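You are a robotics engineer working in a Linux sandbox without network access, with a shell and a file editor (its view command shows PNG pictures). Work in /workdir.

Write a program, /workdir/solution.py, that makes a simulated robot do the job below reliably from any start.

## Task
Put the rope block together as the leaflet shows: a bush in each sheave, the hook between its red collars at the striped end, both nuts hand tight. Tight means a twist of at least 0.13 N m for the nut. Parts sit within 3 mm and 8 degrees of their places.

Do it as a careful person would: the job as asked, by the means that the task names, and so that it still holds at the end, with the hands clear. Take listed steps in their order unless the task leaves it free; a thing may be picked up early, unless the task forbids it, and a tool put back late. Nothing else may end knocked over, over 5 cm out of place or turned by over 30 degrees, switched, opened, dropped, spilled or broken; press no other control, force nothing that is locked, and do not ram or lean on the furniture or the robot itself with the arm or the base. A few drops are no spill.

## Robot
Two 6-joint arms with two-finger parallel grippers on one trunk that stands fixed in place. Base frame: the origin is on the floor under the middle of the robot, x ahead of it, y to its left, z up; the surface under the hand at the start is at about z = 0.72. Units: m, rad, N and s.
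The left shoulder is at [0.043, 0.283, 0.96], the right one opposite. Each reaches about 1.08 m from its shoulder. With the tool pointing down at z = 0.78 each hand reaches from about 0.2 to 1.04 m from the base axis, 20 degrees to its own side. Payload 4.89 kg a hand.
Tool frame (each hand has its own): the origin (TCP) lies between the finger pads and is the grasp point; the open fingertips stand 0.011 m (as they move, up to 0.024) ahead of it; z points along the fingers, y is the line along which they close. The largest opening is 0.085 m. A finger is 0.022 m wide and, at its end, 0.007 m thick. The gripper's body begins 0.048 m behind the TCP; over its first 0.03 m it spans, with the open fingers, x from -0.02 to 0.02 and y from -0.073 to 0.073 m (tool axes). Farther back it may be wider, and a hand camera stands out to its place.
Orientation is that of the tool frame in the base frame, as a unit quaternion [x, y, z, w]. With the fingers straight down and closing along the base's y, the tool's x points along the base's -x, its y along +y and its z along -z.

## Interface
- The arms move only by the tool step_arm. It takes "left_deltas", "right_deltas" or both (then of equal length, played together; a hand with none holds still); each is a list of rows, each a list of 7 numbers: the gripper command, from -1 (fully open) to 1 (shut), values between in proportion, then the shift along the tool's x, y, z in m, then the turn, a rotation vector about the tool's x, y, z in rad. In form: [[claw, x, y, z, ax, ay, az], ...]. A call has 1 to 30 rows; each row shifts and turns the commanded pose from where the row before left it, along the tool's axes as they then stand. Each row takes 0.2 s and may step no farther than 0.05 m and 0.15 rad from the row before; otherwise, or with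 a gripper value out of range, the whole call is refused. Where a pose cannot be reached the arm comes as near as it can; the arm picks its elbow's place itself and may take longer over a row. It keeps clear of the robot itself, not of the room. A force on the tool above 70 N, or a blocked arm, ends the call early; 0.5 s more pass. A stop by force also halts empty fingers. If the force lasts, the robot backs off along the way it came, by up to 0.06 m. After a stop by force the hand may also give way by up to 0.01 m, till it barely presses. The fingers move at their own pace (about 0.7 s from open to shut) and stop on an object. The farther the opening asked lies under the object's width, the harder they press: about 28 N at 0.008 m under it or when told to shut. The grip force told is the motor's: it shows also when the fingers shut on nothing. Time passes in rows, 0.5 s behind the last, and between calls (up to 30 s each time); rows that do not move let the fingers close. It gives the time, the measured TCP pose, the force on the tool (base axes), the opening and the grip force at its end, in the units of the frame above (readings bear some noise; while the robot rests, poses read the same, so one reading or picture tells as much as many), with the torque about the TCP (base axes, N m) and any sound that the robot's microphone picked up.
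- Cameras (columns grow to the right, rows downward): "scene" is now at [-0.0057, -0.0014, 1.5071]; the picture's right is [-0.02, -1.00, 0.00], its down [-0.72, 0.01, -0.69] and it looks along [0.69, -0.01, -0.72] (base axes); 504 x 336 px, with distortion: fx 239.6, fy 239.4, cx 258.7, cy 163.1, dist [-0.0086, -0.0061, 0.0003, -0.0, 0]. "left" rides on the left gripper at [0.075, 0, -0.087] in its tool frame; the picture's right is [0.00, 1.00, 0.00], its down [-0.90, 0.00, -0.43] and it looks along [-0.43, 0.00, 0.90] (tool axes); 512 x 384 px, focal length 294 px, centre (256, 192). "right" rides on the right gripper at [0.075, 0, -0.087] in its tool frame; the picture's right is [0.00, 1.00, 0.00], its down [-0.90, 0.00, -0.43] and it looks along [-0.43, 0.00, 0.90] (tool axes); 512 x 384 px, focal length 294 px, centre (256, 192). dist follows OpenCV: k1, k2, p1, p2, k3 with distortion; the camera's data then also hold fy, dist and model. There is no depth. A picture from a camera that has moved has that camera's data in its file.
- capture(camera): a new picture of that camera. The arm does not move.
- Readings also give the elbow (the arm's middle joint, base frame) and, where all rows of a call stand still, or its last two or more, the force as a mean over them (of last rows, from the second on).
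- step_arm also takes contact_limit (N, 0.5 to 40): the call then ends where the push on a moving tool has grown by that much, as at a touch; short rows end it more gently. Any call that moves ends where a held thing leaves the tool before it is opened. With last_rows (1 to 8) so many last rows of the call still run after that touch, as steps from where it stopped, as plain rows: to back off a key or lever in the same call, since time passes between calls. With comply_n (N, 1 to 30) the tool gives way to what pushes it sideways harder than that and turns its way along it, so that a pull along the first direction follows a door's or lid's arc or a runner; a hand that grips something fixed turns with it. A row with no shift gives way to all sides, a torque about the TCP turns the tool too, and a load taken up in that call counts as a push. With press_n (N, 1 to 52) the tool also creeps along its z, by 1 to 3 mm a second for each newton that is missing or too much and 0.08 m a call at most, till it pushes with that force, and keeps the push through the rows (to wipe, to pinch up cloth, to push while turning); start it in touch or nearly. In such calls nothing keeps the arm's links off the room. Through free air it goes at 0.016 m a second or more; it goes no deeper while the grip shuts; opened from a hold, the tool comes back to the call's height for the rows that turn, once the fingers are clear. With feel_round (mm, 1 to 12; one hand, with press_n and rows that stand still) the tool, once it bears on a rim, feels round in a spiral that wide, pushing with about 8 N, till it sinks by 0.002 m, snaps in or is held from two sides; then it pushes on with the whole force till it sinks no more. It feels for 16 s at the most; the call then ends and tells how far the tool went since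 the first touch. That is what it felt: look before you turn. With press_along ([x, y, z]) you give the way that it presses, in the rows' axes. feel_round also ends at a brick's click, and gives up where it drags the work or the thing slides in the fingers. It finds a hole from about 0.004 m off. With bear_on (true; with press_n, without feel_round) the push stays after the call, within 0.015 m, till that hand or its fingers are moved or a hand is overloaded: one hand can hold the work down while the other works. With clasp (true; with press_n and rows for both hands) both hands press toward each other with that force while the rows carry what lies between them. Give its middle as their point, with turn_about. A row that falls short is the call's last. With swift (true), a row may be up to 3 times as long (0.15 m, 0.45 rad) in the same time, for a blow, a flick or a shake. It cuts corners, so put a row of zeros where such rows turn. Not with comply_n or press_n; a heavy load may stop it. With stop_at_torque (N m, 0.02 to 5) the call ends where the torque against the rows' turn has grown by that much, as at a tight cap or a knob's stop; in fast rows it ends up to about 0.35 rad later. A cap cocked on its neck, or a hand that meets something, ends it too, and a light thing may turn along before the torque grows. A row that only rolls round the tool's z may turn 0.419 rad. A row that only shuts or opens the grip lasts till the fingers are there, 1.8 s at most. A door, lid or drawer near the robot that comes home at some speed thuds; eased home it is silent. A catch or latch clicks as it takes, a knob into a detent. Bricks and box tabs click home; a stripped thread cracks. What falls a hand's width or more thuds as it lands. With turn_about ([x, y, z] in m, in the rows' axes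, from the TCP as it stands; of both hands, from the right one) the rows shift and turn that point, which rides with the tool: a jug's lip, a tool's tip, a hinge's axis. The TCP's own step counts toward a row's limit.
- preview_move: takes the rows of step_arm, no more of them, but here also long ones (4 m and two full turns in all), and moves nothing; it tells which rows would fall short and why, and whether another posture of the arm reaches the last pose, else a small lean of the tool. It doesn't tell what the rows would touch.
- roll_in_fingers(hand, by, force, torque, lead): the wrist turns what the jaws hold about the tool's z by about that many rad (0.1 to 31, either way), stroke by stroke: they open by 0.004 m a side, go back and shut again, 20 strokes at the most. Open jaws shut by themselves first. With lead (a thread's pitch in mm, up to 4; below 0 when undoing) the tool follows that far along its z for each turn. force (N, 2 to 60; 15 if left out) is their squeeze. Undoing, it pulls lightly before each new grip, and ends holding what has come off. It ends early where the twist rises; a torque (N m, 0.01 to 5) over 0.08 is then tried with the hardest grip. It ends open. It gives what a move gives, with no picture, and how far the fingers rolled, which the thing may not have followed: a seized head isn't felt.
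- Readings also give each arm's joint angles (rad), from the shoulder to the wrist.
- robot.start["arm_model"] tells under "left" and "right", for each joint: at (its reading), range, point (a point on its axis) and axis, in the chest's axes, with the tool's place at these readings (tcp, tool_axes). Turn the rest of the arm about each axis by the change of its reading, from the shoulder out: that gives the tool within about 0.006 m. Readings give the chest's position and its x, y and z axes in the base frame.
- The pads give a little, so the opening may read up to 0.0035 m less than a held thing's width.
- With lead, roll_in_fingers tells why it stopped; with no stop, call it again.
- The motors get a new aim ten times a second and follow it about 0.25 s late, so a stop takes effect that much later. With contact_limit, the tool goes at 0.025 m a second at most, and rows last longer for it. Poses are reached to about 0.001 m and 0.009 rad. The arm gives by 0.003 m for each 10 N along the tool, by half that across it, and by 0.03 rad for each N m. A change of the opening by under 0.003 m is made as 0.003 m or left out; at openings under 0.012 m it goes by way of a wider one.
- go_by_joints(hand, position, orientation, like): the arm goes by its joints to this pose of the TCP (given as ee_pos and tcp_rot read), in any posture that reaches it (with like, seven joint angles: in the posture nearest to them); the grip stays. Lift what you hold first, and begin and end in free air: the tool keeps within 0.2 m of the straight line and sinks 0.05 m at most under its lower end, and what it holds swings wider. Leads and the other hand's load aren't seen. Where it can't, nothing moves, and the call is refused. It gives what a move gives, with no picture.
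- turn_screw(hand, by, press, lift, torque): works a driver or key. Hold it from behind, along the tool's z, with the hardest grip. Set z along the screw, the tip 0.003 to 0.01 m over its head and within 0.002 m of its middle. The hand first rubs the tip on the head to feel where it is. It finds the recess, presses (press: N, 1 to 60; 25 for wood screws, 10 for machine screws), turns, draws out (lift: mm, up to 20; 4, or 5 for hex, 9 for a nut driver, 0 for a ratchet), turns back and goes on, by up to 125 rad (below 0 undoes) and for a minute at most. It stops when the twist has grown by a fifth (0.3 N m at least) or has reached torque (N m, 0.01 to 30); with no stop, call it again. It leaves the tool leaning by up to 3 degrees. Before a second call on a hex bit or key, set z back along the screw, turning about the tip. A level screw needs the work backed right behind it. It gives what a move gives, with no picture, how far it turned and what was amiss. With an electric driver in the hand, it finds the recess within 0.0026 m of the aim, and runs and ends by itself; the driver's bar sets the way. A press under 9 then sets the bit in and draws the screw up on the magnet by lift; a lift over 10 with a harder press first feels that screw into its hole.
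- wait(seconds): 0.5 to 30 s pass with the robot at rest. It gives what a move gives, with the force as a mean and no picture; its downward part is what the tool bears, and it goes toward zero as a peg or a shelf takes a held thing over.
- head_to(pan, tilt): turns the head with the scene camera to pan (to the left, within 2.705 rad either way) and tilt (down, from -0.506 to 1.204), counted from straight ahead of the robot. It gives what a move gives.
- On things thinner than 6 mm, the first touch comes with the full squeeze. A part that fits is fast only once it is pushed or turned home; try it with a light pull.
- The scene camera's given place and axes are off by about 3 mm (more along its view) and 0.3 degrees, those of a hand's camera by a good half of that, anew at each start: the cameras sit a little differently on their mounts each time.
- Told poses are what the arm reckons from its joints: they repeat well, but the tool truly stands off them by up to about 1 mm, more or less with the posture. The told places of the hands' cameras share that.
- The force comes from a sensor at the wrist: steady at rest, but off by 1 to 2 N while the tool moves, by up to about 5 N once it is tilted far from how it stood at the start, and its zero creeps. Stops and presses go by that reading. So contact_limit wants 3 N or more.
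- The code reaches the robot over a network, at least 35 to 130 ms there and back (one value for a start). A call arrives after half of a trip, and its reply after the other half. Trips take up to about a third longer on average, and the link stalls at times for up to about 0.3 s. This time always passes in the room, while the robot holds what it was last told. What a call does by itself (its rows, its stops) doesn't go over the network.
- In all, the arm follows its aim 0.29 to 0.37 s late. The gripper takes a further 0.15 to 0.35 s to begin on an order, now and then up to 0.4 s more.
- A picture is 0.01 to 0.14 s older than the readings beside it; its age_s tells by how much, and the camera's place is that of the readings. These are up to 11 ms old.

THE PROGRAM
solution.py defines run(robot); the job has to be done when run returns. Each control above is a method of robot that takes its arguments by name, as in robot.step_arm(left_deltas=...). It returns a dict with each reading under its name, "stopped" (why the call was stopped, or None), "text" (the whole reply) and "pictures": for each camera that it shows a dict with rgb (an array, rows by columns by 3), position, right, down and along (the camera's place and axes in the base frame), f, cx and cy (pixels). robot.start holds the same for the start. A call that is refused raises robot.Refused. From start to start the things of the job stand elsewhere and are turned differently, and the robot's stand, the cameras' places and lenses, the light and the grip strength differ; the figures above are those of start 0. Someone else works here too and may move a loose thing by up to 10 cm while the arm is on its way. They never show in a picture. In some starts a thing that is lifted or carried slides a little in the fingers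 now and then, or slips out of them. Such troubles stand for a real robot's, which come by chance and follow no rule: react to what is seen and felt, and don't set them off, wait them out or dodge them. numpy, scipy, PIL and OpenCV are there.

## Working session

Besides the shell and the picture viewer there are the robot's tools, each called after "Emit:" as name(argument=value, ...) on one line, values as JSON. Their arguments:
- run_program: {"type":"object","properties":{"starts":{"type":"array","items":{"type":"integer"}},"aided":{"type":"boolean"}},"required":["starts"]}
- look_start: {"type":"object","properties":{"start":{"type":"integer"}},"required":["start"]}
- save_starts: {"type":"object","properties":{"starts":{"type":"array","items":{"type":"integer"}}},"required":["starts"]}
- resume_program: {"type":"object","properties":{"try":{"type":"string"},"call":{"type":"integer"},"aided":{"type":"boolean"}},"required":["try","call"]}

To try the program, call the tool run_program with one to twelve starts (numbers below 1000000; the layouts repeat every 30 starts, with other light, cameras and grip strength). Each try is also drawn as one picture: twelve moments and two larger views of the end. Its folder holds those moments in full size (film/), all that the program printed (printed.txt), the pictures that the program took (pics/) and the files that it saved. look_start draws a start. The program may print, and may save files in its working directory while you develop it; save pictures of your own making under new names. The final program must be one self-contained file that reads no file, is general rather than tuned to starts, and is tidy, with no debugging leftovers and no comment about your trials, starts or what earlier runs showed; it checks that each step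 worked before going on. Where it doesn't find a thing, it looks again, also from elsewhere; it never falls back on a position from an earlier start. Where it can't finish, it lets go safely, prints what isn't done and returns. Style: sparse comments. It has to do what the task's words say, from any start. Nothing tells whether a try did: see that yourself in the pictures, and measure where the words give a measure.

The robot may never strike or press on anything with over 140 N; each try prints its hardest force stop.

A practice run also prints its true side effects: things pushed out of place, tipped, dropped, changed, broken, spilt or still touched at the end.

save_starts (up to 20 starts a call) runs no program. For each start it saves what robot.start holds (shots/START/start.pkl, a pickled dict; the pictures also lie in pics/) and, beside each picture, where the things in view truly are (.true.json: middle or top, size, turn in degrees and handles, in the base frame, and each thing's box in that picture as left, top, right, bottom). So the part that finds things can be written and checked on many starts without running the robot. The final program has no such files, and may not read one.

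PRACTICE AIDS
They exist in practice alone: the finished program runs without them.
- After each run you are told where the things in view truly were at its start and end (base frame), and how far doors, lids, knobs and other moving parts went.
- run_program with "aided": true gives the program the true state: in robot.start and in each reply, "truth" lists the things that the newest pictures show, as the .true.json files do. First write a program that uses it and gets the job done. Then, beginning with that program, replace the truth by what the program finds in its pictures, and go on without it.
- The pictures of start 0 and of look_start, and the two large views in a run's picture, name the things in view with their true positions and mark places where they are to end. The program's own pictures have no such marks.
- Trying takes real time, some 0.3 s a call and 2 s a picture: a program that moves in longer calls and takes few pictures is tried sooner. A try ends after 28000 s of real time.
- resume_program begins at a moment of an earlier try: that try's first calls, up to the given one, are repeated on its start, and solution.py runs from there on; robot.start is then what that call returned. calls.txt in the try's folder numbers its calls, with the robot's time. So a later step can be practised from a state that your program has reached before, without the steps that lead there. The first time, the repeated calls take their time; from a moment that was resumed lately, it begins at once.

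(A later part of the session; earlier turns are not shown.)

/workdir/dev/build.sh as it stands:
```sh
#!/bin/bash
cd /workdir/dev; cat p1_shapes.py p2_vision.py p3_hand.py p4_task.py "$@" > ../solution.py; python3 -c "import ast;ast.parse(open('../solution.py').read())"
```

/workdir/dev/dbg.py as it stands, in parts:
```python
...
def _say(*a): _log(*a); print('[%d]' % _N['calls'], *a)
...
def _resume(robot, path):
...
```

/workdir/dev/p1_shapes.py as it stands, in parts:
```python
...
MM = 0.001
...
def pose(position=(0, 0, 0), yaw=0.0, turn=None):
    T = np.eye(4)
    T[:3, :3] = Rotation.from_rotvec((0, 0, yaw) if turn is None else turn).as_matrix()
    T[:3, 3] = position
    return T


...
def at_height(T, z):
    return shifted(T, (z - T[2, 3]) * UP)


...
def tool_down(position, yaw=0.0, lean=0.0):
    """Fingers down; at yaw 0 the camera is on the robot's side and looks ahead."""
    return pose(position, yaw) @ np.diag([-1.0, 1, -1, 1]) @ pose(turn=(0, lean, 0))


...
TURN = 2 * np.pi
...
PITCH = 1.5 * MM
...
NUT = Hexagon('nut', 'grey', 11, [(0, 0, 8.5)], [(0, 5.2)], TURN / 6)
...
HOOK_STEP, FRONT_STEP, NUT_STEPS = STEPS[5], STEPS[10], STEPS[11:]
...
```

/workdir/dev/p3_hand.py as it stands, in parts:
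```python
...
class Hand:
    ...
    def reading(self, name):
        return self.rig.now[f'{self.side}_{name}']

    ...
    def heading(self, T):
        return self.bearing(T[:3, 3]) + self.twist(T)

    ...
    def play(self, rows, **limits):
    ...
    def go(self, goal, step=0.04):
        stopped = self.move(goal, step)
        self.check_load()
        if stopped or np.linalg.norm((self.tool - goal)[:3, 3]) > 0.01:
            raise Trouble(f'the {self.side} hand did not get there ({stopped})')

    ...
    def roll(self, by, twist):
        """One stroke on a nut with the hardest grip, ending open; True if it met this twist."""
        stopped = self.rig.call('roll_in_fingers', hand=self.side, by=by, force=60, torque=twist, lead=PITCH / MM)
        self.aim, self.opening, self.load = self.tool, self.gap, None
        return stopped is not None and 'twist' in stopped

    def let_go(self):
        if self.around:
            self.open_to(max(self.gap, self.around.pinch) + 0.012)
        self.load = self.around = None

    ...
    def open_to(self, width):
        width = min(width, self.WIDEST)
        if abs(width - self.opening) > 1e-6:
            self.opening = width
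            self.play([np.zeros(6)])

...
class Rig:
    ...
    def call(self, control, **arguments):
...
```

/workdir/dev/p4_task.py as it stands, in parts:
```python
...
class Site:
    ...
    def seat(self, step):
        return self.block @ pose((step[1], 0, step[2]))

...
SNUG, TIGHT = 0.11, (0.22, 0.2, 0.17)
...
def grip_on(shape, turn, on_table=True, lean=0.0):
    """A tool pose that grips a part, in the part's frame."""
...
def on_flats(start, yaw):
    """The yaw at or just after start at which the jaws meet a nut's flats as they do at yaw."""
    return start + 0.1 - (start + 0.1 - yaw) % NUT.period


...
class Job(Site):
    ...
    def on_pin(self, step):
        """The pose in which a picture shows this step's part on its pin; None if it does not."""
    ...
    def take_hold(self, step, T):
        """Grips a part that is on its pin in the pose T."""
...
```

```bash
cd /workdir/runs; for s in 9 27 14; do echo "=== $s"; grep -n -A400 "=== step 13" 046_start$s/log.txt | cut -c1-260 | head -70; done
```

```text
=== 9
392:[556 1197s] === step 13 nut
393-[558 1200s]   block OK block m0.78 s0.71 c0.00 at [686.   53.  719.8] -167.1 err [ 0.2 -0.8 -0.2] tilt 0 dyaw -1.1
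394-[558 1200s]   on_pin YES hook m0.95 s0.68 c1.00 at [621.4  38.2 735.5] -163.3 err [ 0.6 -1.8  0.5] tilt 3 dyaw 0.7 off [ 0.34 -0.02 -0.32] tilt 1.5 swing 3.8
395-[558 1200s] take_hold hook
396-[561 1206s]   lower False left -0.3 xy [0.05 0.04] [1.2, -0.6, 0.3]
397-[568 1216s]   block OK block m0.83 s0.70 c0.00 at [685.9  52.7 719.8] -166.9 err [ 0.1 -1.1 -0.2] tilt 0 dyaw 0.1
398-[568 1216s]   on_pin YES hook m0.98 s0.68 c1.00 at [621.5  38.4 736.6] -166.8 err [ 0.7 -1.2 -0.1] tilt 3 dyaw 0.2 off [-0.02 -0.68  0.85] tilt 3.7 swing 0.1
399:[568 1216s] === step 13 nut
400-[570 1220s]   block OK block m0.89 s0.87 c0.00 at [685.9  53.  720. ] -167.0 err [ 0.1 -0.8 -0. ] tilt 0 dyaw -0.0
401-[570 1220s]   on_pin YES nut m1.00 s1.00 c1.00 at [734.5  64.2 770. ] -122.6 err [ 0.5 -0.8  1.5] tilt 0 dyaw 0.4 off [0.15 0.01 4.04] tilt 0.1 swing 44.4
402-[570 1220s] take_hold nut
403-[573 1225s]   lower False left -0.1 xy [-0.54  0.07] [0.6, -0.4, 0.2]
404-[575 1235s]   roll 2.09 0.11 False from 61 by -120.1 dt 8.2 z 796.0 [-0.6  1.2 -0.4] 2 0.026
405-[577 1248s]   roll 2.09 0.11 False from 61 by -119.9 dt 8.5 z 795.2 [-1.1  1.5 -0.4] 2 0.026
406-[579 1261s]   roll 2.09 0.11 False from 61 by -120.1 dt 9.1 z 795.3 [-0.6  0.7  0.5] 2 0.026
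407-[581 1274s]   roll 2.09 0.11 False from 61 by -119.8 dt 8.8 z 794.8 [ 0.2 -0.2 -0.4] 2 0.026
408-[583 1287s]   roll 2.09 0.11 False from 61 by -119.9 dt 8.8 z 794.1 [-0.3  0.5 -0.5] 2 0.026
409-[585 1306s]    stopped: the twist at the wrist rose to the torque asked for
410-[585 1306s]   roll 2.09 0.11 True from 61 by -10.9 dt 14.3 z 794.2 [ 0.1 -0.1  0. ] 2 0.026
411-[587 1321s]    stopped: the twist at the wrist rose to the torque asked for
412-[587 1321s]   roll 0.30 0.22 True from 50 by -9.5 dt 14.4 z 792.9 [-0.1  0.  -0.2] 2 0.026
413-[591 1325s]   block OK block m0.93 s0.87 c0.00 at [685.7  52.8 719.5] -167.1 err [-0.1 -1.  -0.5] tilt 0 dyaw -0.1
414-[591 1325s]   on_pin YES nut m0.96 s0.82 c1.00 at [734.4  63.9 767. ] -144.5 err [ 0.4 -1.1  1.5] tilt 0 dyaw -0.5 off [0.1  0.06 1.57] tilt 0.3 swing 22.7
415:[591 1325s] === step 13 nut
416-[593 1327s]   block OK block m0.87 s0.81 c0.00 at [685.2  52.6 719.6] -166.9 err [-0.6 -1.3 -0.4] tilt 0 dyaw 0.1
417-[593 1327s]   on_pin YES nut m1.00 s1.00 c1.00 at [621.1  37.1 769.6] -121.3 err [ 0.1 -1.9  2.1] tilt 0 dyaw 0.7 off [-0.08  0.55  4.03] tilt 0.3 swing 45.6
418-[593 1327s] take_hold nut
419-[596 1332s]   lower False left -0.1 xy [-0.22 -0.03] [0.9, 0.0, -0.6]
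420-[598 1342s]   roll 2.09 0.11 False from 60 by -120.3 dt 8.2 z 795.1 [-1.1  2.2 -0.6] 2 0.026
421-[600 1354s]   roll 2.09 0.11 False from 60 by -120.0 dt 8.5 z 795.2 [-1.1  1.5 -0.4] 2 0.026
422-[602 1367s]   roll 2.09 0.11 False from 60 by -119.9 dt 8.5 z 795.0 [-1.1  2.5  0. ] 2 0.026
423-[604 1385s]    stopped: the twist at the wrist rose to the torque asked for
424-[604 1385s]   roll 2.09 0.11 True from 60 by -6.7 dt 13.5 z 793.5 [ 0.  -0.1  0.1] 2 0.026
425-[606 1400s]    stopped: the twist at the wrist rose to the torque asked for
426-[606 1400s]   roll 0.30 0.22 True from 53 by -11.8 dt 14.2 z 793.5 [-0.5  0.1  0.1] 2 0.026
427-[610 1404s]   block OK block m0.87 s0.81 c0.00 at [685.1  52.4 719.7] -166.9 err [-0.7 -1.4 -0.3] tilt 0 dyaw 0.1
428-[610 1404s]   on_pin YES nut m0.98 s0.83 c1.00 at [621.2  37.4 767.2] -140.4 err [ 0.1 -1.6  1.7] tilt 0 dyaw 0.6 off [-0.37  0.13  1.5 ] tilt 0.5 swing 26.5
429-[612 1406s]   block OK block m0.90 s0.86 c0.00 at [685.5  52.5 719.5] -167.2 err [-0.3 -1.3 -0.5] tilt 0 dyaw -0.2
430-[612 1406s]   on_pin YES nut m0.98 s0.82 c1.00 at [734.2  64.  765.9] -144.3 err [ 0.2 -1.   0.4] tilt 0 dyaw -0.3 off [ 0.02 -0.43  0.46] tilt 0.4 swing 22.9
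431-[612 1406s] take_hold nut
432-[615 1412s]   lower False left -0.3 xy [ 0.36 -0.27] [-0.5, -0.3, 0.2]
433-[617 1414s]   rest [-1.7   0.4   0.3   0.05 -0.1   0.08] z 792.4
434-[619 1417s]   rest [-0.7  -0.4   0.4   0.09 -0.06  0.07] z 792.4
435-[621 1419s]   rest [-0.8  -0.3   0.1   0.06 -0.11  0.08] z 792.4
436-[623 1421s]   rest [-0.5   0.   -0.1   0.07 -0.1   0.08] z 792.4
437-[625 1424s]   rest [-0.9  -0.5   0.5   0.1  -0.1   0.09] z 792.4
438-[627 1426s]   rest [-0.4  -0.2   0.1   0.1  -0.1   0.09] z 792.4
439-[629 1428s]   rest [-1.4  -0.8   1.    0.14 -0.11  0.1 ] z 792.4
440-[631 1430s]   rest [-0.3  -0.3   0.    0.07 -0.08  0.09] z 792.4
441-[633 1433s]   rest [-0.7   0.    0.1   0.1  -0.12  0.09] z 792.4
442-[635 1435s]   rest [-1.6   0.1   0.8   0.09 -0.05  0.1 ] z 792.4
443-[637 1438s]   rest [0.   0.   0.   0.15 0.   0.06] z 792.4
444-[639 1440s]   rest [-0.7  -0.5   0.3   0.1  -0.11  0.09] z 792.4
445-[641 1442s]   rest [-0.6  -0.3   0.2   0.07 -0.07  0.09] z 792.4
446-[643 1444s]   rest [-0.9  -0.6   0.6   0.17 -0.02  0.1 ] z 792.4
447-[645 1447s]   rest [-0.5  -0.5   0.2   0.1  -0.13  0.15] z 792.4
448-[645 1447s] recheck pin -0.05 deg/twist [(0.32, -0.01), (0.67, 0.0), (0.92, 0.0), (1.34, 0.01), (1.65, 0.01), (1.91, 0.02), (2.32, 0.01), (2.58, 0.01), (2.99, 0.02), (3.24, -0.02), (3.5, 0.01), (3.81, 0.01), (4.17, 0.02), (4.58, 0.07)]
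449-[650 1452s]   block OK block m0.90 s0.86 c0.00 at [685.6  52.6 719.5] -167.7 err [-0.2 -1.1 -0.5] tilt 0 dyaw -0.7
450-[650 1452s]   on_pin YES nut m0.99 s0.83 c1.00 at [734.4  63.7 766. ] -148.8 err [ 0.4 -0.4  0.5] tilt 0 dyaw 0.2 off [ 0.   -0.44  0.55] tilt 0.3 swing 18.9
451-[650 1452s] recheck: nut turned -3.9 block turned -0.5
452-[652 1454s]   block OK block m0.91 s0.82 c0.00 at [685.3  52.4 719.6] -167.5 err [-0.5 -1.4 -0.4] tilt 0 dyaw -0.5
453-[652 1454s]   on_pin YES nut m1.00 s0.83 c1.00 at [621.2  37.6 767.8] -140.4 err [ 0.2 -1.4  2.3] tilt 0 dyaw 0.6 off [-0.28  0.56  2.14] tilt 0.5 swing 27.0
454-[652 1454s] take_hold nut
455-[655 1460s]   lower False left 0.4 xy [-0.1 -0.3] [0.0, -0.3, 0.0]
456-[657 1462s]   rest [-1.8   0.1   0.7   0.11  0.15 -0.03] z 793.3
457-[659 1465s]   rest [-0.7  -0.8   1.3   0.11  0.1   0.09] z 793.3
458-[661 1467s]   rest [ 0.2  -0.4   0.1   0.11  0.03  0.04] z 793.3
459-[663 1469s]   rest [ 0.1  -0.4   0.1   0.11  0.06  0.09] z 793.3
460-[665 1472s]   rest [ 1.2  -0.2   0.1   0.14  0.05  0.09] z 793.3
461-[667 1474s]   rest [0.3  0.   0.   0.05 0.09 0.1 ] z 793.3
=== 27
314:[448 961s] === step 13 nut
315-[450 965s]   block OK block m0.95 s0.56 c0.00 at [649.6  -4.6 720. ] -108.7 err [ 0.  -0.1 -0. ] tilt 0 dyaw 0.3
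316-[450 965s]   on_pin YES hook m1.00 s0.53 c0.97 at [628.3 -67.  735.7] -105.7 err [ 0.7 -0.3 -0.6] tilt 5 dyaw 0.3 off [-0.06 -0.1  -0.25] tilt 4.5 swing 3.0
317-[450 965s] take_hold hook
318-[453 972s]   lower False left -0.0 xy [ 0.05 -0.04] [0.2, -0.1, 0.4]
319-[460 982s]   block OK block m0.94 s0.55 c0.00 at [649.   -4.6 719.9] -109.5 err [ 0.3 -0.1 -0.1] tilt 0 dyaw 0.5
320-[460 982s]   on_pin YES hook m1.00 s0.53 c0.98 at [626.4 -66.7 735.8] -106.9 err [ 1.  -0.8 -1.5] tilt 4 dyaw 0.1 off [ 0.08 -0.55 -0.11] tilt 4.4 swing 2.7
321-[460 982s] take_hold hook
322-[463 989s]   lower False left -0.6 xy [ 0.09 -0.04] [-0.4, -0.4, 0.2]
323-[470 999s]   block OK block m0.92 s0.55 c0.00 at [648.1  -4.7 719.9] -111.6 err [ 0.1 -0.2 -0.1] tilt 0 dyaw 0.4
324-[470 999s]   on_pin YES hook m1.00 s0.54 c0.98 at [623.3 -66.  735.7] -110.0 err [ 0.6 -0.5 -1.5] tilt 4 dyaw -0.0 off [ 0.05 -0.57 -0.27] tilt 4.3 swing 1.6
325:[470 999s] === step 13 nut
326-[472 1004s]   block OK block m0.88 s0.72 c0.00 at [647.9  -4.7 719.9] -111.3 err [-0.  -0.2 -0.1] tilt 0 dyaw 0.7
327-[472 1004s]   on_pin YES nut m1.00 s1.00 c1.00 at [666.1  41.8 770.2] -64.7 err [ 0.  -0.2  1.7] tilt 0 dyaw 1.3 off [ 0.07 -0.02  4.26] tilt 0.1 swing 46.7
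328-[472 1004s] take_hold nut
329-[475 1009s]   lower False left -0.4 xy [-0.49 -0.11] [0.2, 0.1, 0.6]
330-[477 1019s]   roll 2.09 0.11 False from 47 by -120.3 dt 8.1 z 795.4 [ 1.2  1.5 -0.6] 2 0.026
331-[479 1031s]   roll 2.09 0.11 False from 46 by -120.1 dt 8.4 z 794.8 [ 0.9  1.6 -0.5] 2 0.026
332-[481 1044s]   roll 2.09 0.11 False from 46 by -119.7 dt 8.7 z 794.5 [ 0.4  1.2 -0.5] 2 0.026
333-[483 1057s]   roll 2.09 0.11 False from 47 by -120.2 dt 8.7 z 793.7 [ 1.7  2.2 -0.7] 2 0.026
334-[485 1069s]   roll 2.09 0.11 False from 47 by -119.9 dt 8.4 z 793.5 [ 1.3  1.1 -0.5] 2 0.026
335-[487 1087s]    stopped: the twist at the wrist rose to the torque asked for
336-[487 1087s]   roll 2.09 0.11 True from 47 by -11.5 dt 13.9 z 793.7 [-0.1  0.2  0. ] 2 0.026
337-[489 1102s]    stopped: the twist at the wrist rose to the torque asked for
338-[489 1102s]   roll 0.30 0.22 True from 35 by -11.4 dt 13.6 z 792.7 [ 1.1  0.  -1. ] 2 0.026
339-[493 1107s]   block OK block m0.89 s0.70 c0.00 at [647.2  -5.1 719.6] -112.2 err [-0.9 -0.5 -0.4] tilt 0 dyaw -0.2
340-[493 1107s]   on_pin YES nut m0.89 s0.83 c1.00 at [666.2  41.1 768. ] -87.7 err [-0.8 -1.   2.5] tilt 0 dyaw 0.3 off [0.05 0.15 2.36] tilt 0.4 swing 24.5
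341:[493 1107s] === step 13 nut
342-[495 1108s]   block OK block m0.81 s0.77 c0.00 at [647.1  -5.  719.8] -112.3 err [-0.9 -0.4 -0.2] tilt 0 dyaw -0.3
343-[495 1108s]   on_pin YES nut m0.97 s1.00 c1.00 at [621.6 -66.1 771.4] -63.2 err [-1.4 -0.2  2.9] tilt 0 dyaw -0.2 off [ 0.25 -0.45  5.67] tilt 0.3 swing 49.1
344-[495 1108s] take_hold nut
345-[498 1113s]   lower False left -1.0 xy [0.25 0.03] [0.3, 0.1, 0.9]
346-[500 1123s]   roll 2.09 0.11 False from 57 by -120.0 dt 8.0 z 796.4 [ 0.7  1.2 -0.3] 2 0.026
347-[502 1136s]   roll 2.09 0.11 False from 57 by -119.8 dt 8.7 z 796.1 [ 1.2  1.8 -0.4] 2 0.026
348-[504 1148s]   roll 2.09 0.11 False from 57 by -119.6 dt 8.4 z 795.8 [ 1.4  2.1 -0.4] 2 0.026
349-[506 1161s]   roll 2.09 0.11 False from 57 by -120.1 dt 8.7 z 795.8 [ 0.9  0.9 -0.1] 2 0.026
350-[508 1174s]   roll 2.09 0.11 False from 57 by -120.0 dt 8.7 z 794.8 [ 0.7  1.2 -0.4] 2 0.026
351-[510 1191s]    stopped: the twist at the wrist rose to the torque asked for
352-[510 1191s]   roll 2.09 0.11 True from 57 by -7.2 dt 13.4 z 795.2 [-0.1  0.   0.1] 2 0.026
353-[512 1206s]    stopped: the twist at the wrist rose to the torque asked for
354-[512 1206s]   roll 0.30 0.22 True from 50 by -12.1 dt 14.1 z 794.3 [-0.3  0.4  0.1] 2 0.026
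355-[516 1211s]   block OK block m0.82 s0.77 c0.00 at [646.8  -5.  719.7] -112.5 err [-0.2 -0.4 -0.3] tilt 0 dyaw 0.5
356-[516 1211s]   on_pin YES nut m0.96 s0.82 c1.00 at [621.4 -65.9 768.1] -81.2 err [-0.6  0.1  2.6] tilt 0 dyaw 1.8 off [-0.04 -0.11  2.41] tilt 0.3 swing 31.4
357-[518 1212s]   block OK block m0.88 s0.69 c0.00 at [647.1  -5.2 719.6] -112.6 err [ 0.  -0.5 -0.4] tilt 0 dyaw 0.4
358-[518 1212s]   on_pin YES nut m0.92 s0.83 c1.00 at [666.5  40.9 768. ] -88.4 err [-0.5 -0.2  2.5] tilt 0 dyaw -0.4 off [0.07 0.17 2.37] tilt 0.4 swing 24.3
359-[518 1212s] take_hold nut
360-[521 1219s]   lower False left -0.1 xy [-0.42  0.09] [-0.4, 0.0, 0.4]
361-[523 1221s]   rest [-0.1   2.2   1.3  -0.02  0.07  0.03] z 792.8
362-[525 1224s]   rest [ 1.2   2.9  -0.2   0.13 -0.06  0.03] z 792.8
363-[527 1226s]   rest [-0.4   0.4   0.3  -0.06 -0.01  0.09] z 792.8
364-[529 1228s]   rest [ 0.1  -0.8  -0.1   0.19 -0.03  0.06] z 792.8
365-[531 1230s]   rest [ 0.3  -0.5  -0.3  -0.11  0.06  0.13] z 792.8
366-[533 1233s]   rest [ 0.1   0.6   0.1  -0.12 -0.01  0.11] z 792.8
367-[535 1235s]   rest [ 3.2  -0.1  -0.1  -0.12  0.02  0.19] z 792.8
368-[537 1237s]   rest [ 0.3  -0.9  -0.3   0.13 -0.13  0.08] z 792.8
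369-[539 1239s]   rest [ 0.   -1.2   0.   -0.03  0.    0.11] z 792.7
370-[541 1242s]   rest [ 2.8  -0.5  -0.3   0.04 -0.05  0.12] z 792.7
371-[543 1244s]   rest [-0.1   1.    0.6  -0.06  0.03  0.14] z 792.7
372-[545 1246s]   rest [ 3.1   0.   -0.2  -0.09  0.03  0.15] z 792.7
373-[547 1248s]   rest [-0.7  -0.8   0.1   0.02 -0.07  0.12] z 792.7
374-[549 1251s]   rest [ 0.1  -0.4  -0.1  -0.12  0.09  0.18] z 792.7
375-[551 1253s]   rest [ 2.8  -1.7  -0.3   0.09 -0.06  0.08] z 792.7
376-[551 1253s] recheck pin -0.05 deg/twist [(0.34, 0.0), (0.8, 0.06), (1.03, 0.03), (1.37, 0.1), (1.72, 0.08), (2.06, 0.16), (2.29, 0.05), (2.63, 0.08), (2.98, 0.09), (3.21, 0.11), (3.55, 0.12), (3.9, 0.09), (4.24, 0.15), (4.47, 0.05)]
377-[556 1259s]   block OK block m0.88 s0.70 c0.00 at [647.2  -5.4 719.6] -113.1 err [ 0.   0.2 -0.4] tilt 0 dyaw -0.1
378-[556 1259s]   on_pin YES nut m0.97 s0.82 c1.00 at [666.9  40.5 768. ] -91.9 err [-0.1 -0.6  2.5] tilt 0 dyaw 0.1 off [0.02 0.08 2.36] tilt 0.5 swing 21.2
379-[556 1259s] recheck: nut turned -3.0 block turned -0.5
380-[558 1261s]   block OK block m0.82 s0.77 c0.00 at [647.   -5.7 719.8] -113.1 err [-0.1 -0.  -0.2] tilt 0 dyaw -0.1
381-[558 1261s]   on_pin YES nut m0.96 s0.82 c1.00 at [621.1 -66.3 768.1] -81.2 err [-0.9 -0.4  2.6] tilt 0 dyaw 1.8 off [-0.04 -0.08  2.4 ] tilt 0.2 swing 31.9
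382-[558 1261s] take_hold nut
383-[561 1266s]   lower False left 0.2 xy [-0.41  0.18] [0.1, -0.2, 0.3]
=== 14
305:[431 951s] === step 13 nut
306-[433 956s]   block OK block m0.87 s0.54 c0.00 at [695.2  49.5 720.3] -64.3 err [ 0.7 -0.7  0.3] tilt 0 dyaw -0.3
307-[433 956s]   on_pin YES hook m0.99 s0.53 c0.99 at [723.8  -9.7 736. ] -63.1 err [ 0.9  0.5 -0.1] tilt 5 dyaw -0.1 off [-0.28  0.16 -0.27] tilt 4.3 swing 1.2
308:[433 956s] === step 13 nut
309-[435 960s]   block OK block m0.93 s0.68 c0.00 at [695.7  49.4 720.2] -64.2 err [ 1.2 -0.8  0.2] tilt 0 dyaw -0.2
310-[435 960s]   on_pin YES nut m0.97 s0.82 c1.00 at [673.9  94.8 768.4] -62.0 err [ 0.9 -0.3  0.9] tilt 0 dyaw -2.0 off [-0.29  0.1   2.17] tilt 0.7 swing 2.3
311-[435 960s] take_hold nut
312-[438 966s]   lower False left -0.2 xy [-0.38 -0.33] [0.0, 0.7, 1.5]
313-[440 975s]   roll 2.09 0.11 False from 58 by -119.9 dt 8.3 z 793.9 [-0.2  0.3 -0.5] 2 0.0264
314-[442 988s]   roll 2.09 0.11 False from 57 by -119.8 dt 8.6 z 793.4 [ 0.2 -0.2 -0.6] 2 0.0264
315-[444 1001s]   roll 2.09 0.11 False from 57 by -119.9 dt 8.5 z 793.1 [-0.1  0.1 -0.4] 2 0.0264
316-[446 1014s]   roll 2.09 0.11 False from 58 by -120.0 dt 8.6 z 792.4 [ 0.   0.  -0.3] 2 0.0264
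317-[448 1032s]    stopped: the twist at the wrist rose to the torque asked for
318-[448 1032s]   roll 2.09 0.11 True from 58 by -6.6 dt 14.0 z 794.1 [ 0.   0.  -0.1] 2 0.0264
319-[450 1047s]    stopped: the twist at the wrist rose to the torque asked for
320-[450 1047s]   roll 0.30 0.22 True from 51 by -13.0 dt 14.3 z 793.6 [-0.3  0.   0.2] 2 0.0264
321-[454 1052s]   block OK block m0.92 s0.68 c0.00 at [695.3  49.4 719.8] -64.7 err [ 0.7 -0.8 -0.2] tilt 0 dyaw 0.3
322-[454 1052s]   on_pin YES nut m0.99 s0.82 c1.00 at [674.   95.  766.6] -19.6 err [ 0.  -0.   1.1] tilt 0 dyaw 2.4 off [-0.33  0.22  0.79] tilt 0.9 swing 45.1
323:[454 1052s] === step 13 nut
324-[456 1054s]   block OK block m0.82 s0.85 c0.00 at [695.   49.3 719.9] -64.8 err [ 0.4 -1.  -0.1] tilt 0 dyaw 0.2
325-[456 1054s]   on_pin YES nut m0.98 s1.00 c1.00 at [723.2 -11.1 772. ] -67.9 err [ 0.2 -2.2  3.5] tilt 0 dyaw 0.1 off [ 0.65 -0.15  6.07] tilt 0.9 swing -3.1
326-[456 1054s] take_hold nut
327-[459 1059s]   lower False left 0.3 xy [-0.25  0.06] [0.1, -0.5, 0.9]
328-[461 1069s]   roll 2.09 0.11 False from 60 by -120.0 dt 8.7 z 797.9 [-0.7  2.1 -0.7] 2 0.0264
329-[463 1082s]   roll 2.09 0.11 False from 60 by -120.0 dt 9.0 z 797.7 [-0.6  0.6 -0.6] 2 0.0264
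330-[465 1095s]   roll 2.09 0.11 False from 60 by -119.8 dt 8.6 z 797.1 [-0.8  1.9 -0.7] 2 0.0264
331-[467 1107s]   roll 2.09 0.11 False from 60 by -119.7 dt 8.6 z 796.9 [-1.   2.1 -0.6] 2 0.0264
332-[469 1120s]   roll 2.09 0.11 False from 60 by -119.8 dt 8.9 z 796.4 [-0.9  2.6 -0.4] 2 0.0264
333-[471 1138s]    stopped: the twist at the wrist rose to the torque asked for
334-[471 1138s]   roll 2.09 0.11 True from 60 by -11.7 dt 13.8 z 796.3 [-0.1  0.  -0.1] 2 0.0264
335-[473 1154s]    stopped: the twist at the wrist rose to the torque asked for
336-[473 1154s]   roll 0.30 0.22 True from 49 by -9.6 dt 13.9 z 795.1 [ 0.  -0.9 -0.1] 2 0.0264
337-[477 1158s]   block OK block m0.79 s0.84 c0.00 at [694.5  49.  719.9] -64.9 err [-0.1 -1.2 -0.1] tilt 0 dyaw 0.1
338-[477 1158s]   on_pin YES nut m0.96 s0.82 c1.00 at [722.9 -10.8 768.4] -28.2 err [-0.1 -0.9  2.9] tilt 0 dyaw 0.8 off [0.26 0.36 2.48] tilt 0.9 swing 36.8
339-[479 1160s]   block OK block m0.91 s0.68 c0.00 at [694.9  49.4 719.8] -65.0 err [ 0.2 -0.8 -0.2] tilt 0 dyaw 0.0
340-[479 1160s]   on_pin YES nut m0.96 s0.85 c1.00 at [673.8  94.2 768.5] -20.6 err [ 0.8 -0.9  3. ] tilt 0 dyaw 1.4 off [ 0.56 -0.16  2.7 ] tilt 0.8 swing 44.4
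341-[479 1160s] take_hold nut
342-[482 1166s]   lower False left 0.1 xy [ 0.03 -0.44] [0.3, -0.6, -0.1]
343-[484 1168s]   rest [-0.1   0.    0.2   0.05  0.06 -0.03] z 793.1
344-[486 1171s]   rest [-0.2  -0.3   0.2   0.08  0.   -0.03] z 793.1
345-[488 1173s]   rest [ 0.2  -0.5   0.2   0.06  0.04  0.02] z 793.1
346-[490 1176s]   rest [ 0.   -0.4   0.4   0.09  0.04  0.04] z 793.1
347-[492 1178s]   rest [ 0.4  -0.5   0.4   0.11  0.03  0.02] z 793.0
348-[494 1181s]   rest [ 0.   -0.6   0.3   0.13  0.06  0.06] z 793.0
349-[496 1183s]   rest [-0.2  -0.5   0.3   0.07 -0.01  0.09] z 793.0
350-[498 1185s]   rest [ 0.6  -0.8   0.4   0.12  0.07  0.09] z 793.1
351-[500 1188s]   rest [ 0.9  -0.4   0.3   0.08  0.05  0.09] z 793.1
352-[502 1190s]   rest [ 0.2  -0.3   0.1   0.14  0.12  0.06] z 793.1
353-[504 1193s]   rest [ 0.3  -0.3   0.4   0.05 -0.01  0.11] z 793.1
354-[506 1195s]   rest [ 0.7  -0.4   0.4   0.18  0.1   0.1 ] z 793.0
355-[508 1198s]   rest [-0.1  -0.1   0.1   0.1   0.02  0.13] z 793.0
356-[510 1200s]   rest [ 0.6  -0.3   0.3   0.03 -0.02  0.12] z 793.0
357-[512 1202s]   rest [ 0.8  -0.5   0.5   0.04 -0.01  0.13] z 793.0
358-[512 1202s] recheck pin -0.05 deg/twist [(0.0, 0.0), (0.48, 0.05), (0.99, 0.07), (0.99, 0.05), (1.56, 0.09), (1.81, 0.12), (2.23, 0.12), (2.54, 0.12), (2.54, 0.09), (2.96, 0.14), (3.31, 0.13), (3.72, 0.16), (4.04, 0.15), (4.29, 0.16)]
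359-[517 1208s]   block OK block m0.91 s0.67 c0.00 at [695.4  49.3 719.8] -65.1 err [ 0.7 -1.  -0.2] tilt 0 dyaw -0.1
360-[517 1208s]   on_pin YES nut m1.00 s0.82 c1.00 at [674.4  95.  766.6] -20.1 err [ 0.4 -0.   1.1] tilt 0 dyaw 3.9 off [-0.33  0.18  0.81] tilt 0.8 swing 45.1
361-[517 1208s] recheck: nut turned 0.7 block turned -0.2
362-[519 1210s]   block OK block m0.79 s0.84 c0.00 at [694.9  49.1 719.9] -65.1 err [ 0.3 -1.2 -0.1] tilt 0 dyaw -0.1
363-[519 1210s]   on_pin YES nut m0.95 s0.82 c1.00 at [723.2 -10.9 768.5] -28.5 err [ 0.1 -1.   3. ] tilt 0 dyaw 1.5 off [0.29 0.37 2.55] tilt 0.9 swing 36.6
364-[519 1210s] take_hold nut
365-[522 1216s]   lower False left 0.0 xy [-0.03  0.01] [0.5, 0.1, 0.8]
366-[524 1219s]   rest [-0.9  -0.1   1.    0.05  0.03 -0.02] z 793.2
367-[526 1221s]   rest [-0.1  -0.6   0.5   0.11  0.09  0.02] z 793.2
368-[528 1224s]   rest [-0.4  -0.7   0.6   0.05  0.02  0.01] z 793.2
369-[530 1226s]   rest [0.7  0.   0.2  0.   0.08 0.08] z 793.2
370-[532 1228s]   rest [0.4  0.2  0.1  0.03 0.07 0.15] z 793.2
371-[532 1228s] recheck pin 0.066 deg/twist [(0.57, 0.04), (0.57, 0.03), (1.08, 0.1), (1.34, 0.17)]
372-[537 1234s]   block OK block m0.79 s0.85 c0.00 at [695.   48.9 719.9] -65.0 err [ 0.4 -1.3 -0.1] tilt 0 dyaw -0.0
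373-[537 1234s]   on_pin YES nut m0.94 s0.83 c1.00 at [723.3 -11.  768.5] -28.4 err [ 0.2 -1.1  3. ] tilt 0 dyaw 0.6 off [0.27 0.3  2.57] tilt 0.8 swing 36.7
374-[537 1234s] recheck: nut turned 0.1 block turned 0.1
```

```bash
cd /workdir/runs; ls 046_start9 | head -30; tail -75 046_start9/calls.txt | cut -c1-220; cat ../dev/e1.py ../dev/e3.py | head -80
```

```text
calls.txt
film
film.png
log.txt
pics
printed.txt
s0040.pkl
s0064.pkl
s0089.pkl
s0105.pkl
s0131.pkl
s0156.pkl
s0187.pkl
s0223.pkl
s0235.pkl
s0261.pkl
s0286.pkl
s0309.pkl
s0334.pkl
s0361.pkl
s0375.pkl
s0387.pkl
s0424.pkl
s0455.pkl
s0504.pkl
s0556.pkl
s0568.pkl
s0591.pkl
solution.py
v0003.pkl
617 1414.4 s step_arm
618 1415.4 s step_arm
619 1416.7 s step_arm
620 1417.7 s step_arm
621 1419.0 s step_arm
622 1419.9 s step_arm
623 1421.3 s step_arm
624 1422.2 s step_arm
625 1423.6 s step_arm
626 1424.5 s step_arm
627 1425.9 s step_arm
628 1426.8 s step_arm
629 1428.2 s step_arm
630 1429.1 s step_arm
631 1430.4 s step_arm
632 1431.4 s step_arm
633 1432.7 s step_arm
634 1433.9 s step_arm
635 1435.2 s step_arm
636 1436.2 s step_arm
637 1437.5 s step_arm
638 1438.4 s step_arm
639 1439.8 s step_arm
640 1440.7 s step_arm
641 1442.1 s step_arm
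642 1443.0 s step_arm
643 1444.4 s step_arm
644 1445.3 s step_arm
645 1446.7 s step_arm
646 1448.2 s step_arm
647 1449.4 s step_arm
648 1451.0 s step_arm
649 1452.5 s step_arm
650 1452.6 s capture
651 1454.3 s step_arm
652 1454.3 s capture
653 1456.2 s step_arm
654 1457.5 s step_arm
655 1459.7 s step_arm
656 1461.1 s step_arm
657 1462.5 s step_arm
658 1463.4 s step_arm
659 1464.8 s step_arm
660 1465.7 s step_arm
661 1467.0 s step_arm
662 1468.0 s step_arm
663 1469.3 s step_arm
664 1470.3 s step_arm
665 1471.6 s step_arm
666 1472.6 s step_arm
667 1473.9 s step_arm
668 1474.8 s step_arm
669 1476.2 s step_arm
670 1477.2 s step_arm
671 1478.5 s step_arm
672 1479.4 s step_arm
673 1480.8 s step_arm
674 1481.7 s step_arm
675 1483.1 s step_arm
676 1484.0 s step_arm
677 1485.4 s step_arm
678 1486.3 s step_arm
679 1487.7 s step_arm
680 1488.6 s step_arm
681 1490.0 s step_arm
682 1490.9 s step_arm
683 1492.3 s step_arm
684 1493.2 s step_arm
685 1494.6 s step_arm
686 1495.9 s step_arm
687 1497.1 s step_arm
688 1499.0 s step_arm
689 1500.6 s step_arm
690 1500.7 s capture
691 1504.5 s step_arm

_line_up = Job.line_up
_rng = np.random.default_rng(5)
def _off_line_up(self, hand, step):
    goal = _line_up(self, hand, step)
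    a = _rng.uniform(0, TURN)
    _say('  offset', step[0].name, np.round(np.degrees(a)))
    return shifted(goal, 1.3 * MM * np.array([np.cos(a), np.sin(a), 0]))
Job.line_up = _off_line_up
def run(robot):
    job = _resume(robot, '/workdir/runs/017_start13/s0093.pkl')
    np.set_printoptions(precision=2)
    hand = job.hands[0]
    nominal = pose((0.075, 0, -0.087)); nominal[:3, :3] = hand.camera[:3, :3]
    for p, yaw, lean in [((0.8, 0.08, 0.85), 0, 0), ((0.8, 0.08, 0.85), 0.7, 0), ((0.8, 0.08, 0.85), 1.5, 0), ((0.8, 0.08, 0.85), 2.2, 0), ((0.8, 0.08, 0.85), -1.5, 0), ((0.8, 0.08, 0.85), -2.6, 0), ((0.6, 0.08, 0.95), 0, 0.3), ((0.6, 0.08, 0.95), 0, -0.3), ((0.6, 0.4, 0.85), 0, 0), ((0.6, -0.2, 0.85), 0, 0)]:
        job.cross(hand, tool_down(p, yaw, lean))
        v = _look(hand)
        N = hand.tool @ nominal
        r = Rotation.from_matrix(v.told[:3, :3] @ N[:3, :3].T).as_rotvec()
        print(p, yaw, lean, 'o', (v.told - N)[:3, 3] * 1000, 'rot base (mrad)', r * 1000, 'tool', r @ hand.tool[:3, :3] * 1000)
    print({k: v for k, v in hand.picture.items() if k != 'rgb'}, hand.reading('tcp_rot'))
```

```bash
cd /workdir/dev; cat > e9.py <<'EOF'
def _twist(hand, n=4):
    out = []
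    for _ in range(n):
        hand.rig.call('wait', seconds=0.5); out.append(hand.reading('torque')[2])
    return np.mean(out), np.std(out)
def _true(hand, pin):
    hand.rig.call('capture', camera=hand.side)
    tr = hand.rig.now['truth']
    nut = min([t for t in tr if t['name'] == 'nut'], key=lambda t: np.linalg.norm(np.array(t['centre'][:2]) - pin[:2]), default=None)
    back = [t for t in tr if t['name'] in ('back cheek', 'front cheek')]
    return nut, back[0]['yaw'] if back else None
def run(robot):
    job = _resume(robot, '/workdir/runs/046_start9/s0568.pkl')
    step = NUT_STEPS[0]; pin = job.seat(step)[:3, 3]
    T = job.on_pin(step)
    hand = job.take_hold(step, at_height(T, max(T[2, 3] - MM, job.seat(step)[2, 3])))
    print(_true(hand, pin))
    seated = job.seat(step) @ grip_on(NUT, 0)
    start, stroke = job.stroke(hand, seated)
    place = hand.aim[:3, 3].copy()
    for i in range(5):
        hand.roll(stroke, SNUG)
        if i == 4: print(hand.rig.now['text'])
        place[2] = max(place[2] - PITCH * stroke / TURN, seated[2, 3])
        hand.go(tool_down(place, on_flats(start, hand.heading(hand.tool))))
    print('open', _twist(hand), _true(hand, pin))
    hand.open_to(0.0)
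    h0 = hand.heading(hand.tool)
    print('shut', _twist(hand), hand.reading('grasp_force'), hand.gap)
    for i in range(22):
        hand.play([[0, 0, 0, 0, 0, 0.035]]); hand.aim = hand.aim @ pose(yaw=0.035)
        now = hand.reading('torque')[2]
        tq = _twist(hand); nut, back = _true(hand, pin)
        print('%.1f now %.2f rest %.3f +- %.3f gap %.4f' % (np.degrees(h0 - hand.heading(hand.tool)), now, *tq, hand.gap), nut and nut['yaw'], back)
    hand.open_to(0.03)
    print('open', _twist(hand), _true(hand, pin))
EOF
./build.sh dbg.py e9.py
```

```text
(no output)
```

Emit:
resume_program(try="046_start9", call=568, aided=true)

```text
start 9: the program ran to its end; ended at 1422 s after 165 calls; force stops 0; side effects: none; picture: runs/047_start9/film.png
truly, at the start (base frame, m): back cheek middle [0.678, 0.053, 0.75], turned -167.0 degrees; middle plate middle [0.743, 0.195, 0.736], turned -62.0 degrees; front cheek middle [0.841, 0.225, 0.736], turned -62.0 degrees; sheave middle [0.632, 0.194, 0.728], turned 43.0 degrees; bronze bush middle [0.61, -0.097, 0.728], turned -97.0 degrees; long spacer middle [0.856, -0.042, 0.728], turned -117.0 degrees; hook collar middle [0.632, -0.043, 0.726], turned -78.0 degrees; sheave middle [0.756, 0.391, 0.728], turned -177.0 degrees; bronze bush middle [0.674, -0.133, 0.728], turned -121.0 degrees; long spacer middle [0.738, -0.079, 0.728], turned -47.0 degrees; hook collar middle [0.701, -0.198, 0.726], turned -60.0 degrees; hook middle [0.813, -0.202, 0.727], turned -117.0 degrees; nut middle [0.622, -0.268, 0.725], turned 13.0 degrees; nut middle [0.568, -0.294, 0.725], turned 41.0 degrees; plate rest middle [0.793, 0.209, 0.727], turned -62.0 degrees
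truly, at the end (base frame, m): back cheek middle [0.676, 0.061, 0.75], turned -177.0 degrees; middle plate middle [0.701, 0.062, 0.743], turned -177.0 degrees; front cheek middle [0.676, 0.061, 0.764], turned -177.0 degrees; sheave middle [0.685, 0.062, 0.732], turned 1.0 degrees; bronze bush middle [0.684, 0.061, 0.753], turned -110.0 degrees; hook collar middle [0.618, 0.058, 0.73], turned -88.0 degrees; sheave middle [0.684, 0.061, 0.753], turned 171.0 degrees; bronze bush middle [0.684, 0.062, 0.732], turned -133.0 degrees; long spacer middle [0.734, 0.064, 0.732], turned -59.0 degrees; hook collar middle [0.618, 0.058, 0.756], turned -71.0 degrees; hook middle [0.576, 0.053, 0.743], turned -176.0 degrees; nut middle [0.618, 0.058, 0.773], turned 108.0 degrees; nut middle [0.734, 0.064, 0.771], turned 75.0 degrees; plate rest middle [0.793, 0.209, 0.727], turned -62.0 degrees; leaflet middle [1.065, 0.074, 0.853], turned -97.0 degrees; stove leg middle [0.677, 0.845, 0.808], turned -90.0 degrees
.003]
left_wrist_force: [0.8, 0.7, -0.1]
left_mean force: [0.72, 0.65, 0.03]
left_torque: [-0.11, 0.1, 0.0]
left_finger_gap: 0.0852
left_grasp_force: 0.2
left_joint angles: [-0.461, -0.154, 0.0, 2.084, 1.923, 1.574, -0.461]
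left_elbow: [0.0051, 0.385, 1.38]
right_ee_pos: [0.7339, 0.0643, 0.7943]
right_tcp_rot: [0.277, 0.961, -0.001, 0.002]
right_wrist_force: [0.2, 0.4, 0.6]
right_mean force: [0.21, 0.34, 0.38]
right_torque: [0.02, 0.02, 0.0]
right_finger_gap: 0.026
right_grasp_force: 0.0
right_joint angles: [0.463, 1.002, 0.0, 0.97, 1.974, 1.574, 1.025]
right_elbow: [0.3771, -0.254, 1.1889]
chest position: [0.0, -0.0001, 0.9601]
chest axes: [[1.0, 0.0, 0.0], [0.0, 1.0, 0.0], [0.0, 0.0, 1.0]]
head pan, tilt: [0.068, 0.838]
fingers rolled: 2.094
strokes: 2
open (np.float64(-0.03), np.float64(0.0)) ({'name': 'nut', 'centre': [0.734, 0.064, 0.771], 'size': [0.017, 0.02, 0.011], 'yaw': 118.0, 'tilt': 0, 'foot_top_z': [0.766, 0.777]}, -167.0)
shut (np.float64(-0.030000000000000002), np.float64(0.007071067811865475)) 41.2 0.0168
2.0 now 0.05 rest 0.018 +- 0.008 gap 0.0168 116.0 -167.0
3.9 now 0.07 rest 0.018 +- 0.004 gap 0.0168 114.0 -167.0
5.9 now 0.09 rest 0.035 +- 0.005 gap 0.0168 112.0 -167.0
8.0 now 0.11 rest 0.060 +- 0.007 gap 0.0168 110.0 -167.0
10.1 now 0.13 rest 0.055 +- 0.005 gap 0.0168 108.0 -167.0
12.1 now 0.11 rest 0.037 +- 0.008 gap 0.0168 106.0 -167.0
14.0 now 0.15 rest 0.040 +- 0.007 gap 0.0168 104.0 -167.0
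16.0 now 0.14 rest 0.053 +- 0.016 gap 0.0168 102.0 -167.0
17.9 now 0.19 rest 0.073 +- 0.016 gap 0.0168 100.0 -167.0
19.9 now 0.19 rest 0.062 +- 0.016 gap 0.0168 98.0 -167.0
22.1 now 0.23 rest 0.088 +- 0.027 gap 0.0168 96.0 -167.0
23.9 now 0.27 rest 0.095 +- 0.030 gap 0.0168 94.0 -167.0
26.2 now 0.30 rest 0.115 +- 0.034 gap 0.0168 92.0 -168.0
28.0 now 0.28 rest 0.133 +- 0.029 gap 0.0168 90.0 -168.0
29.8 now 0.32 rest 0.128 +- 0.033 gap 0.0172 88.0 -169.0
31.9 now 0.29 rest 0.125 +- 0.027 gap 0.0172 86.0 -170.0
34.0 now 0.30 rest 0.135 +- 0.036 gap 0.0172 84.0 -171.0
35.9 now 0.29 rest 0.188 +- 0.023 gap 0.0172 83.0 -172.0
37.9 now 0.30 rest 0.158 +- 0.029 gap 0.0172 81.0 -173.0
40.1 now 0.31 rest 0.138 +- 0.031 gap 0.0172 79.0 -174.0
41.7 now 0.31 rest 0.158 +- 0.030 gap 0.0172 77.0 -176.0
44.0 now 0.28 rest 0.173 +- 0.028 gap 0.0172 75.0 -177.0
open (np.float64(-0.035), np.float64(0.005000000000000001)) ({'name': 'nut', 'centre': [0.734, 0.064, 0.771], 'size': [0.017, 0.02, 0.011], 'yaw': 75.0, 'tilt': 0, 'foot_top_z': [0.766, 0.777]}, -177.0)
```

```bash
cd /workdir/dev; ls ../runs/046_start27/s05*.pkl ../runs/046_start27/s04*.pkl ../runs/046_start14/s04*.pkl; cat > e10.py <<'EOF'
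def _twist(hand, n=4):
    out = []
    for _ in range(n):
        hand.rig.call('wait', seconds=0.5); out.append(hand.reading('torque')[2])
    return np.mean(out)
def _recheck(job):
    for step in NUT_STEPS:
        T = job.on_pin(step)
        close = Hand.close_on; zero = []
        def closing(h, shape): zero.append(_twist(h)); close(h, shape)
        Hand.close_on = closing
        hand = job.take_hold(step, at_height(T, job.seat(step)[2, 3]))
        Hand.close_on = close
        h0, curve = hand.heading(hand.tool), []
        for i in range(3):
            hand.play([[0, 0, 0, 0, 0, 0.035]]); hand.aim = hand.aim @ pose(yaw=0.035)
            curve.append('%.1f deg %.2f' % (np.degrees(h0 - hand.heading(hand.tool)), hand.reading('torque')[2] - zero[0]))
        _say('recheck pin', step[1], 'zero %.3f' % zero[0], curve)
        hand.let_go()
_work2 = Job.work
def _both(self): _work2(self); _recheck(self)
Job.work = _both
EOF
./build.sh dbg.py e10.py
```

```text
../runs/046_start14/s0431.pkl
../runs/046_start14/s0433.pkl
../runs/046_start14/s0454.pkl
../runs/046_start27/s0448.pkl
../runs/046_start27/s0470.pkl
../runs/046_start27/s0493.pklls: cannot access '../runs/046_start27/s05*.pkl': No such file or directory
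```

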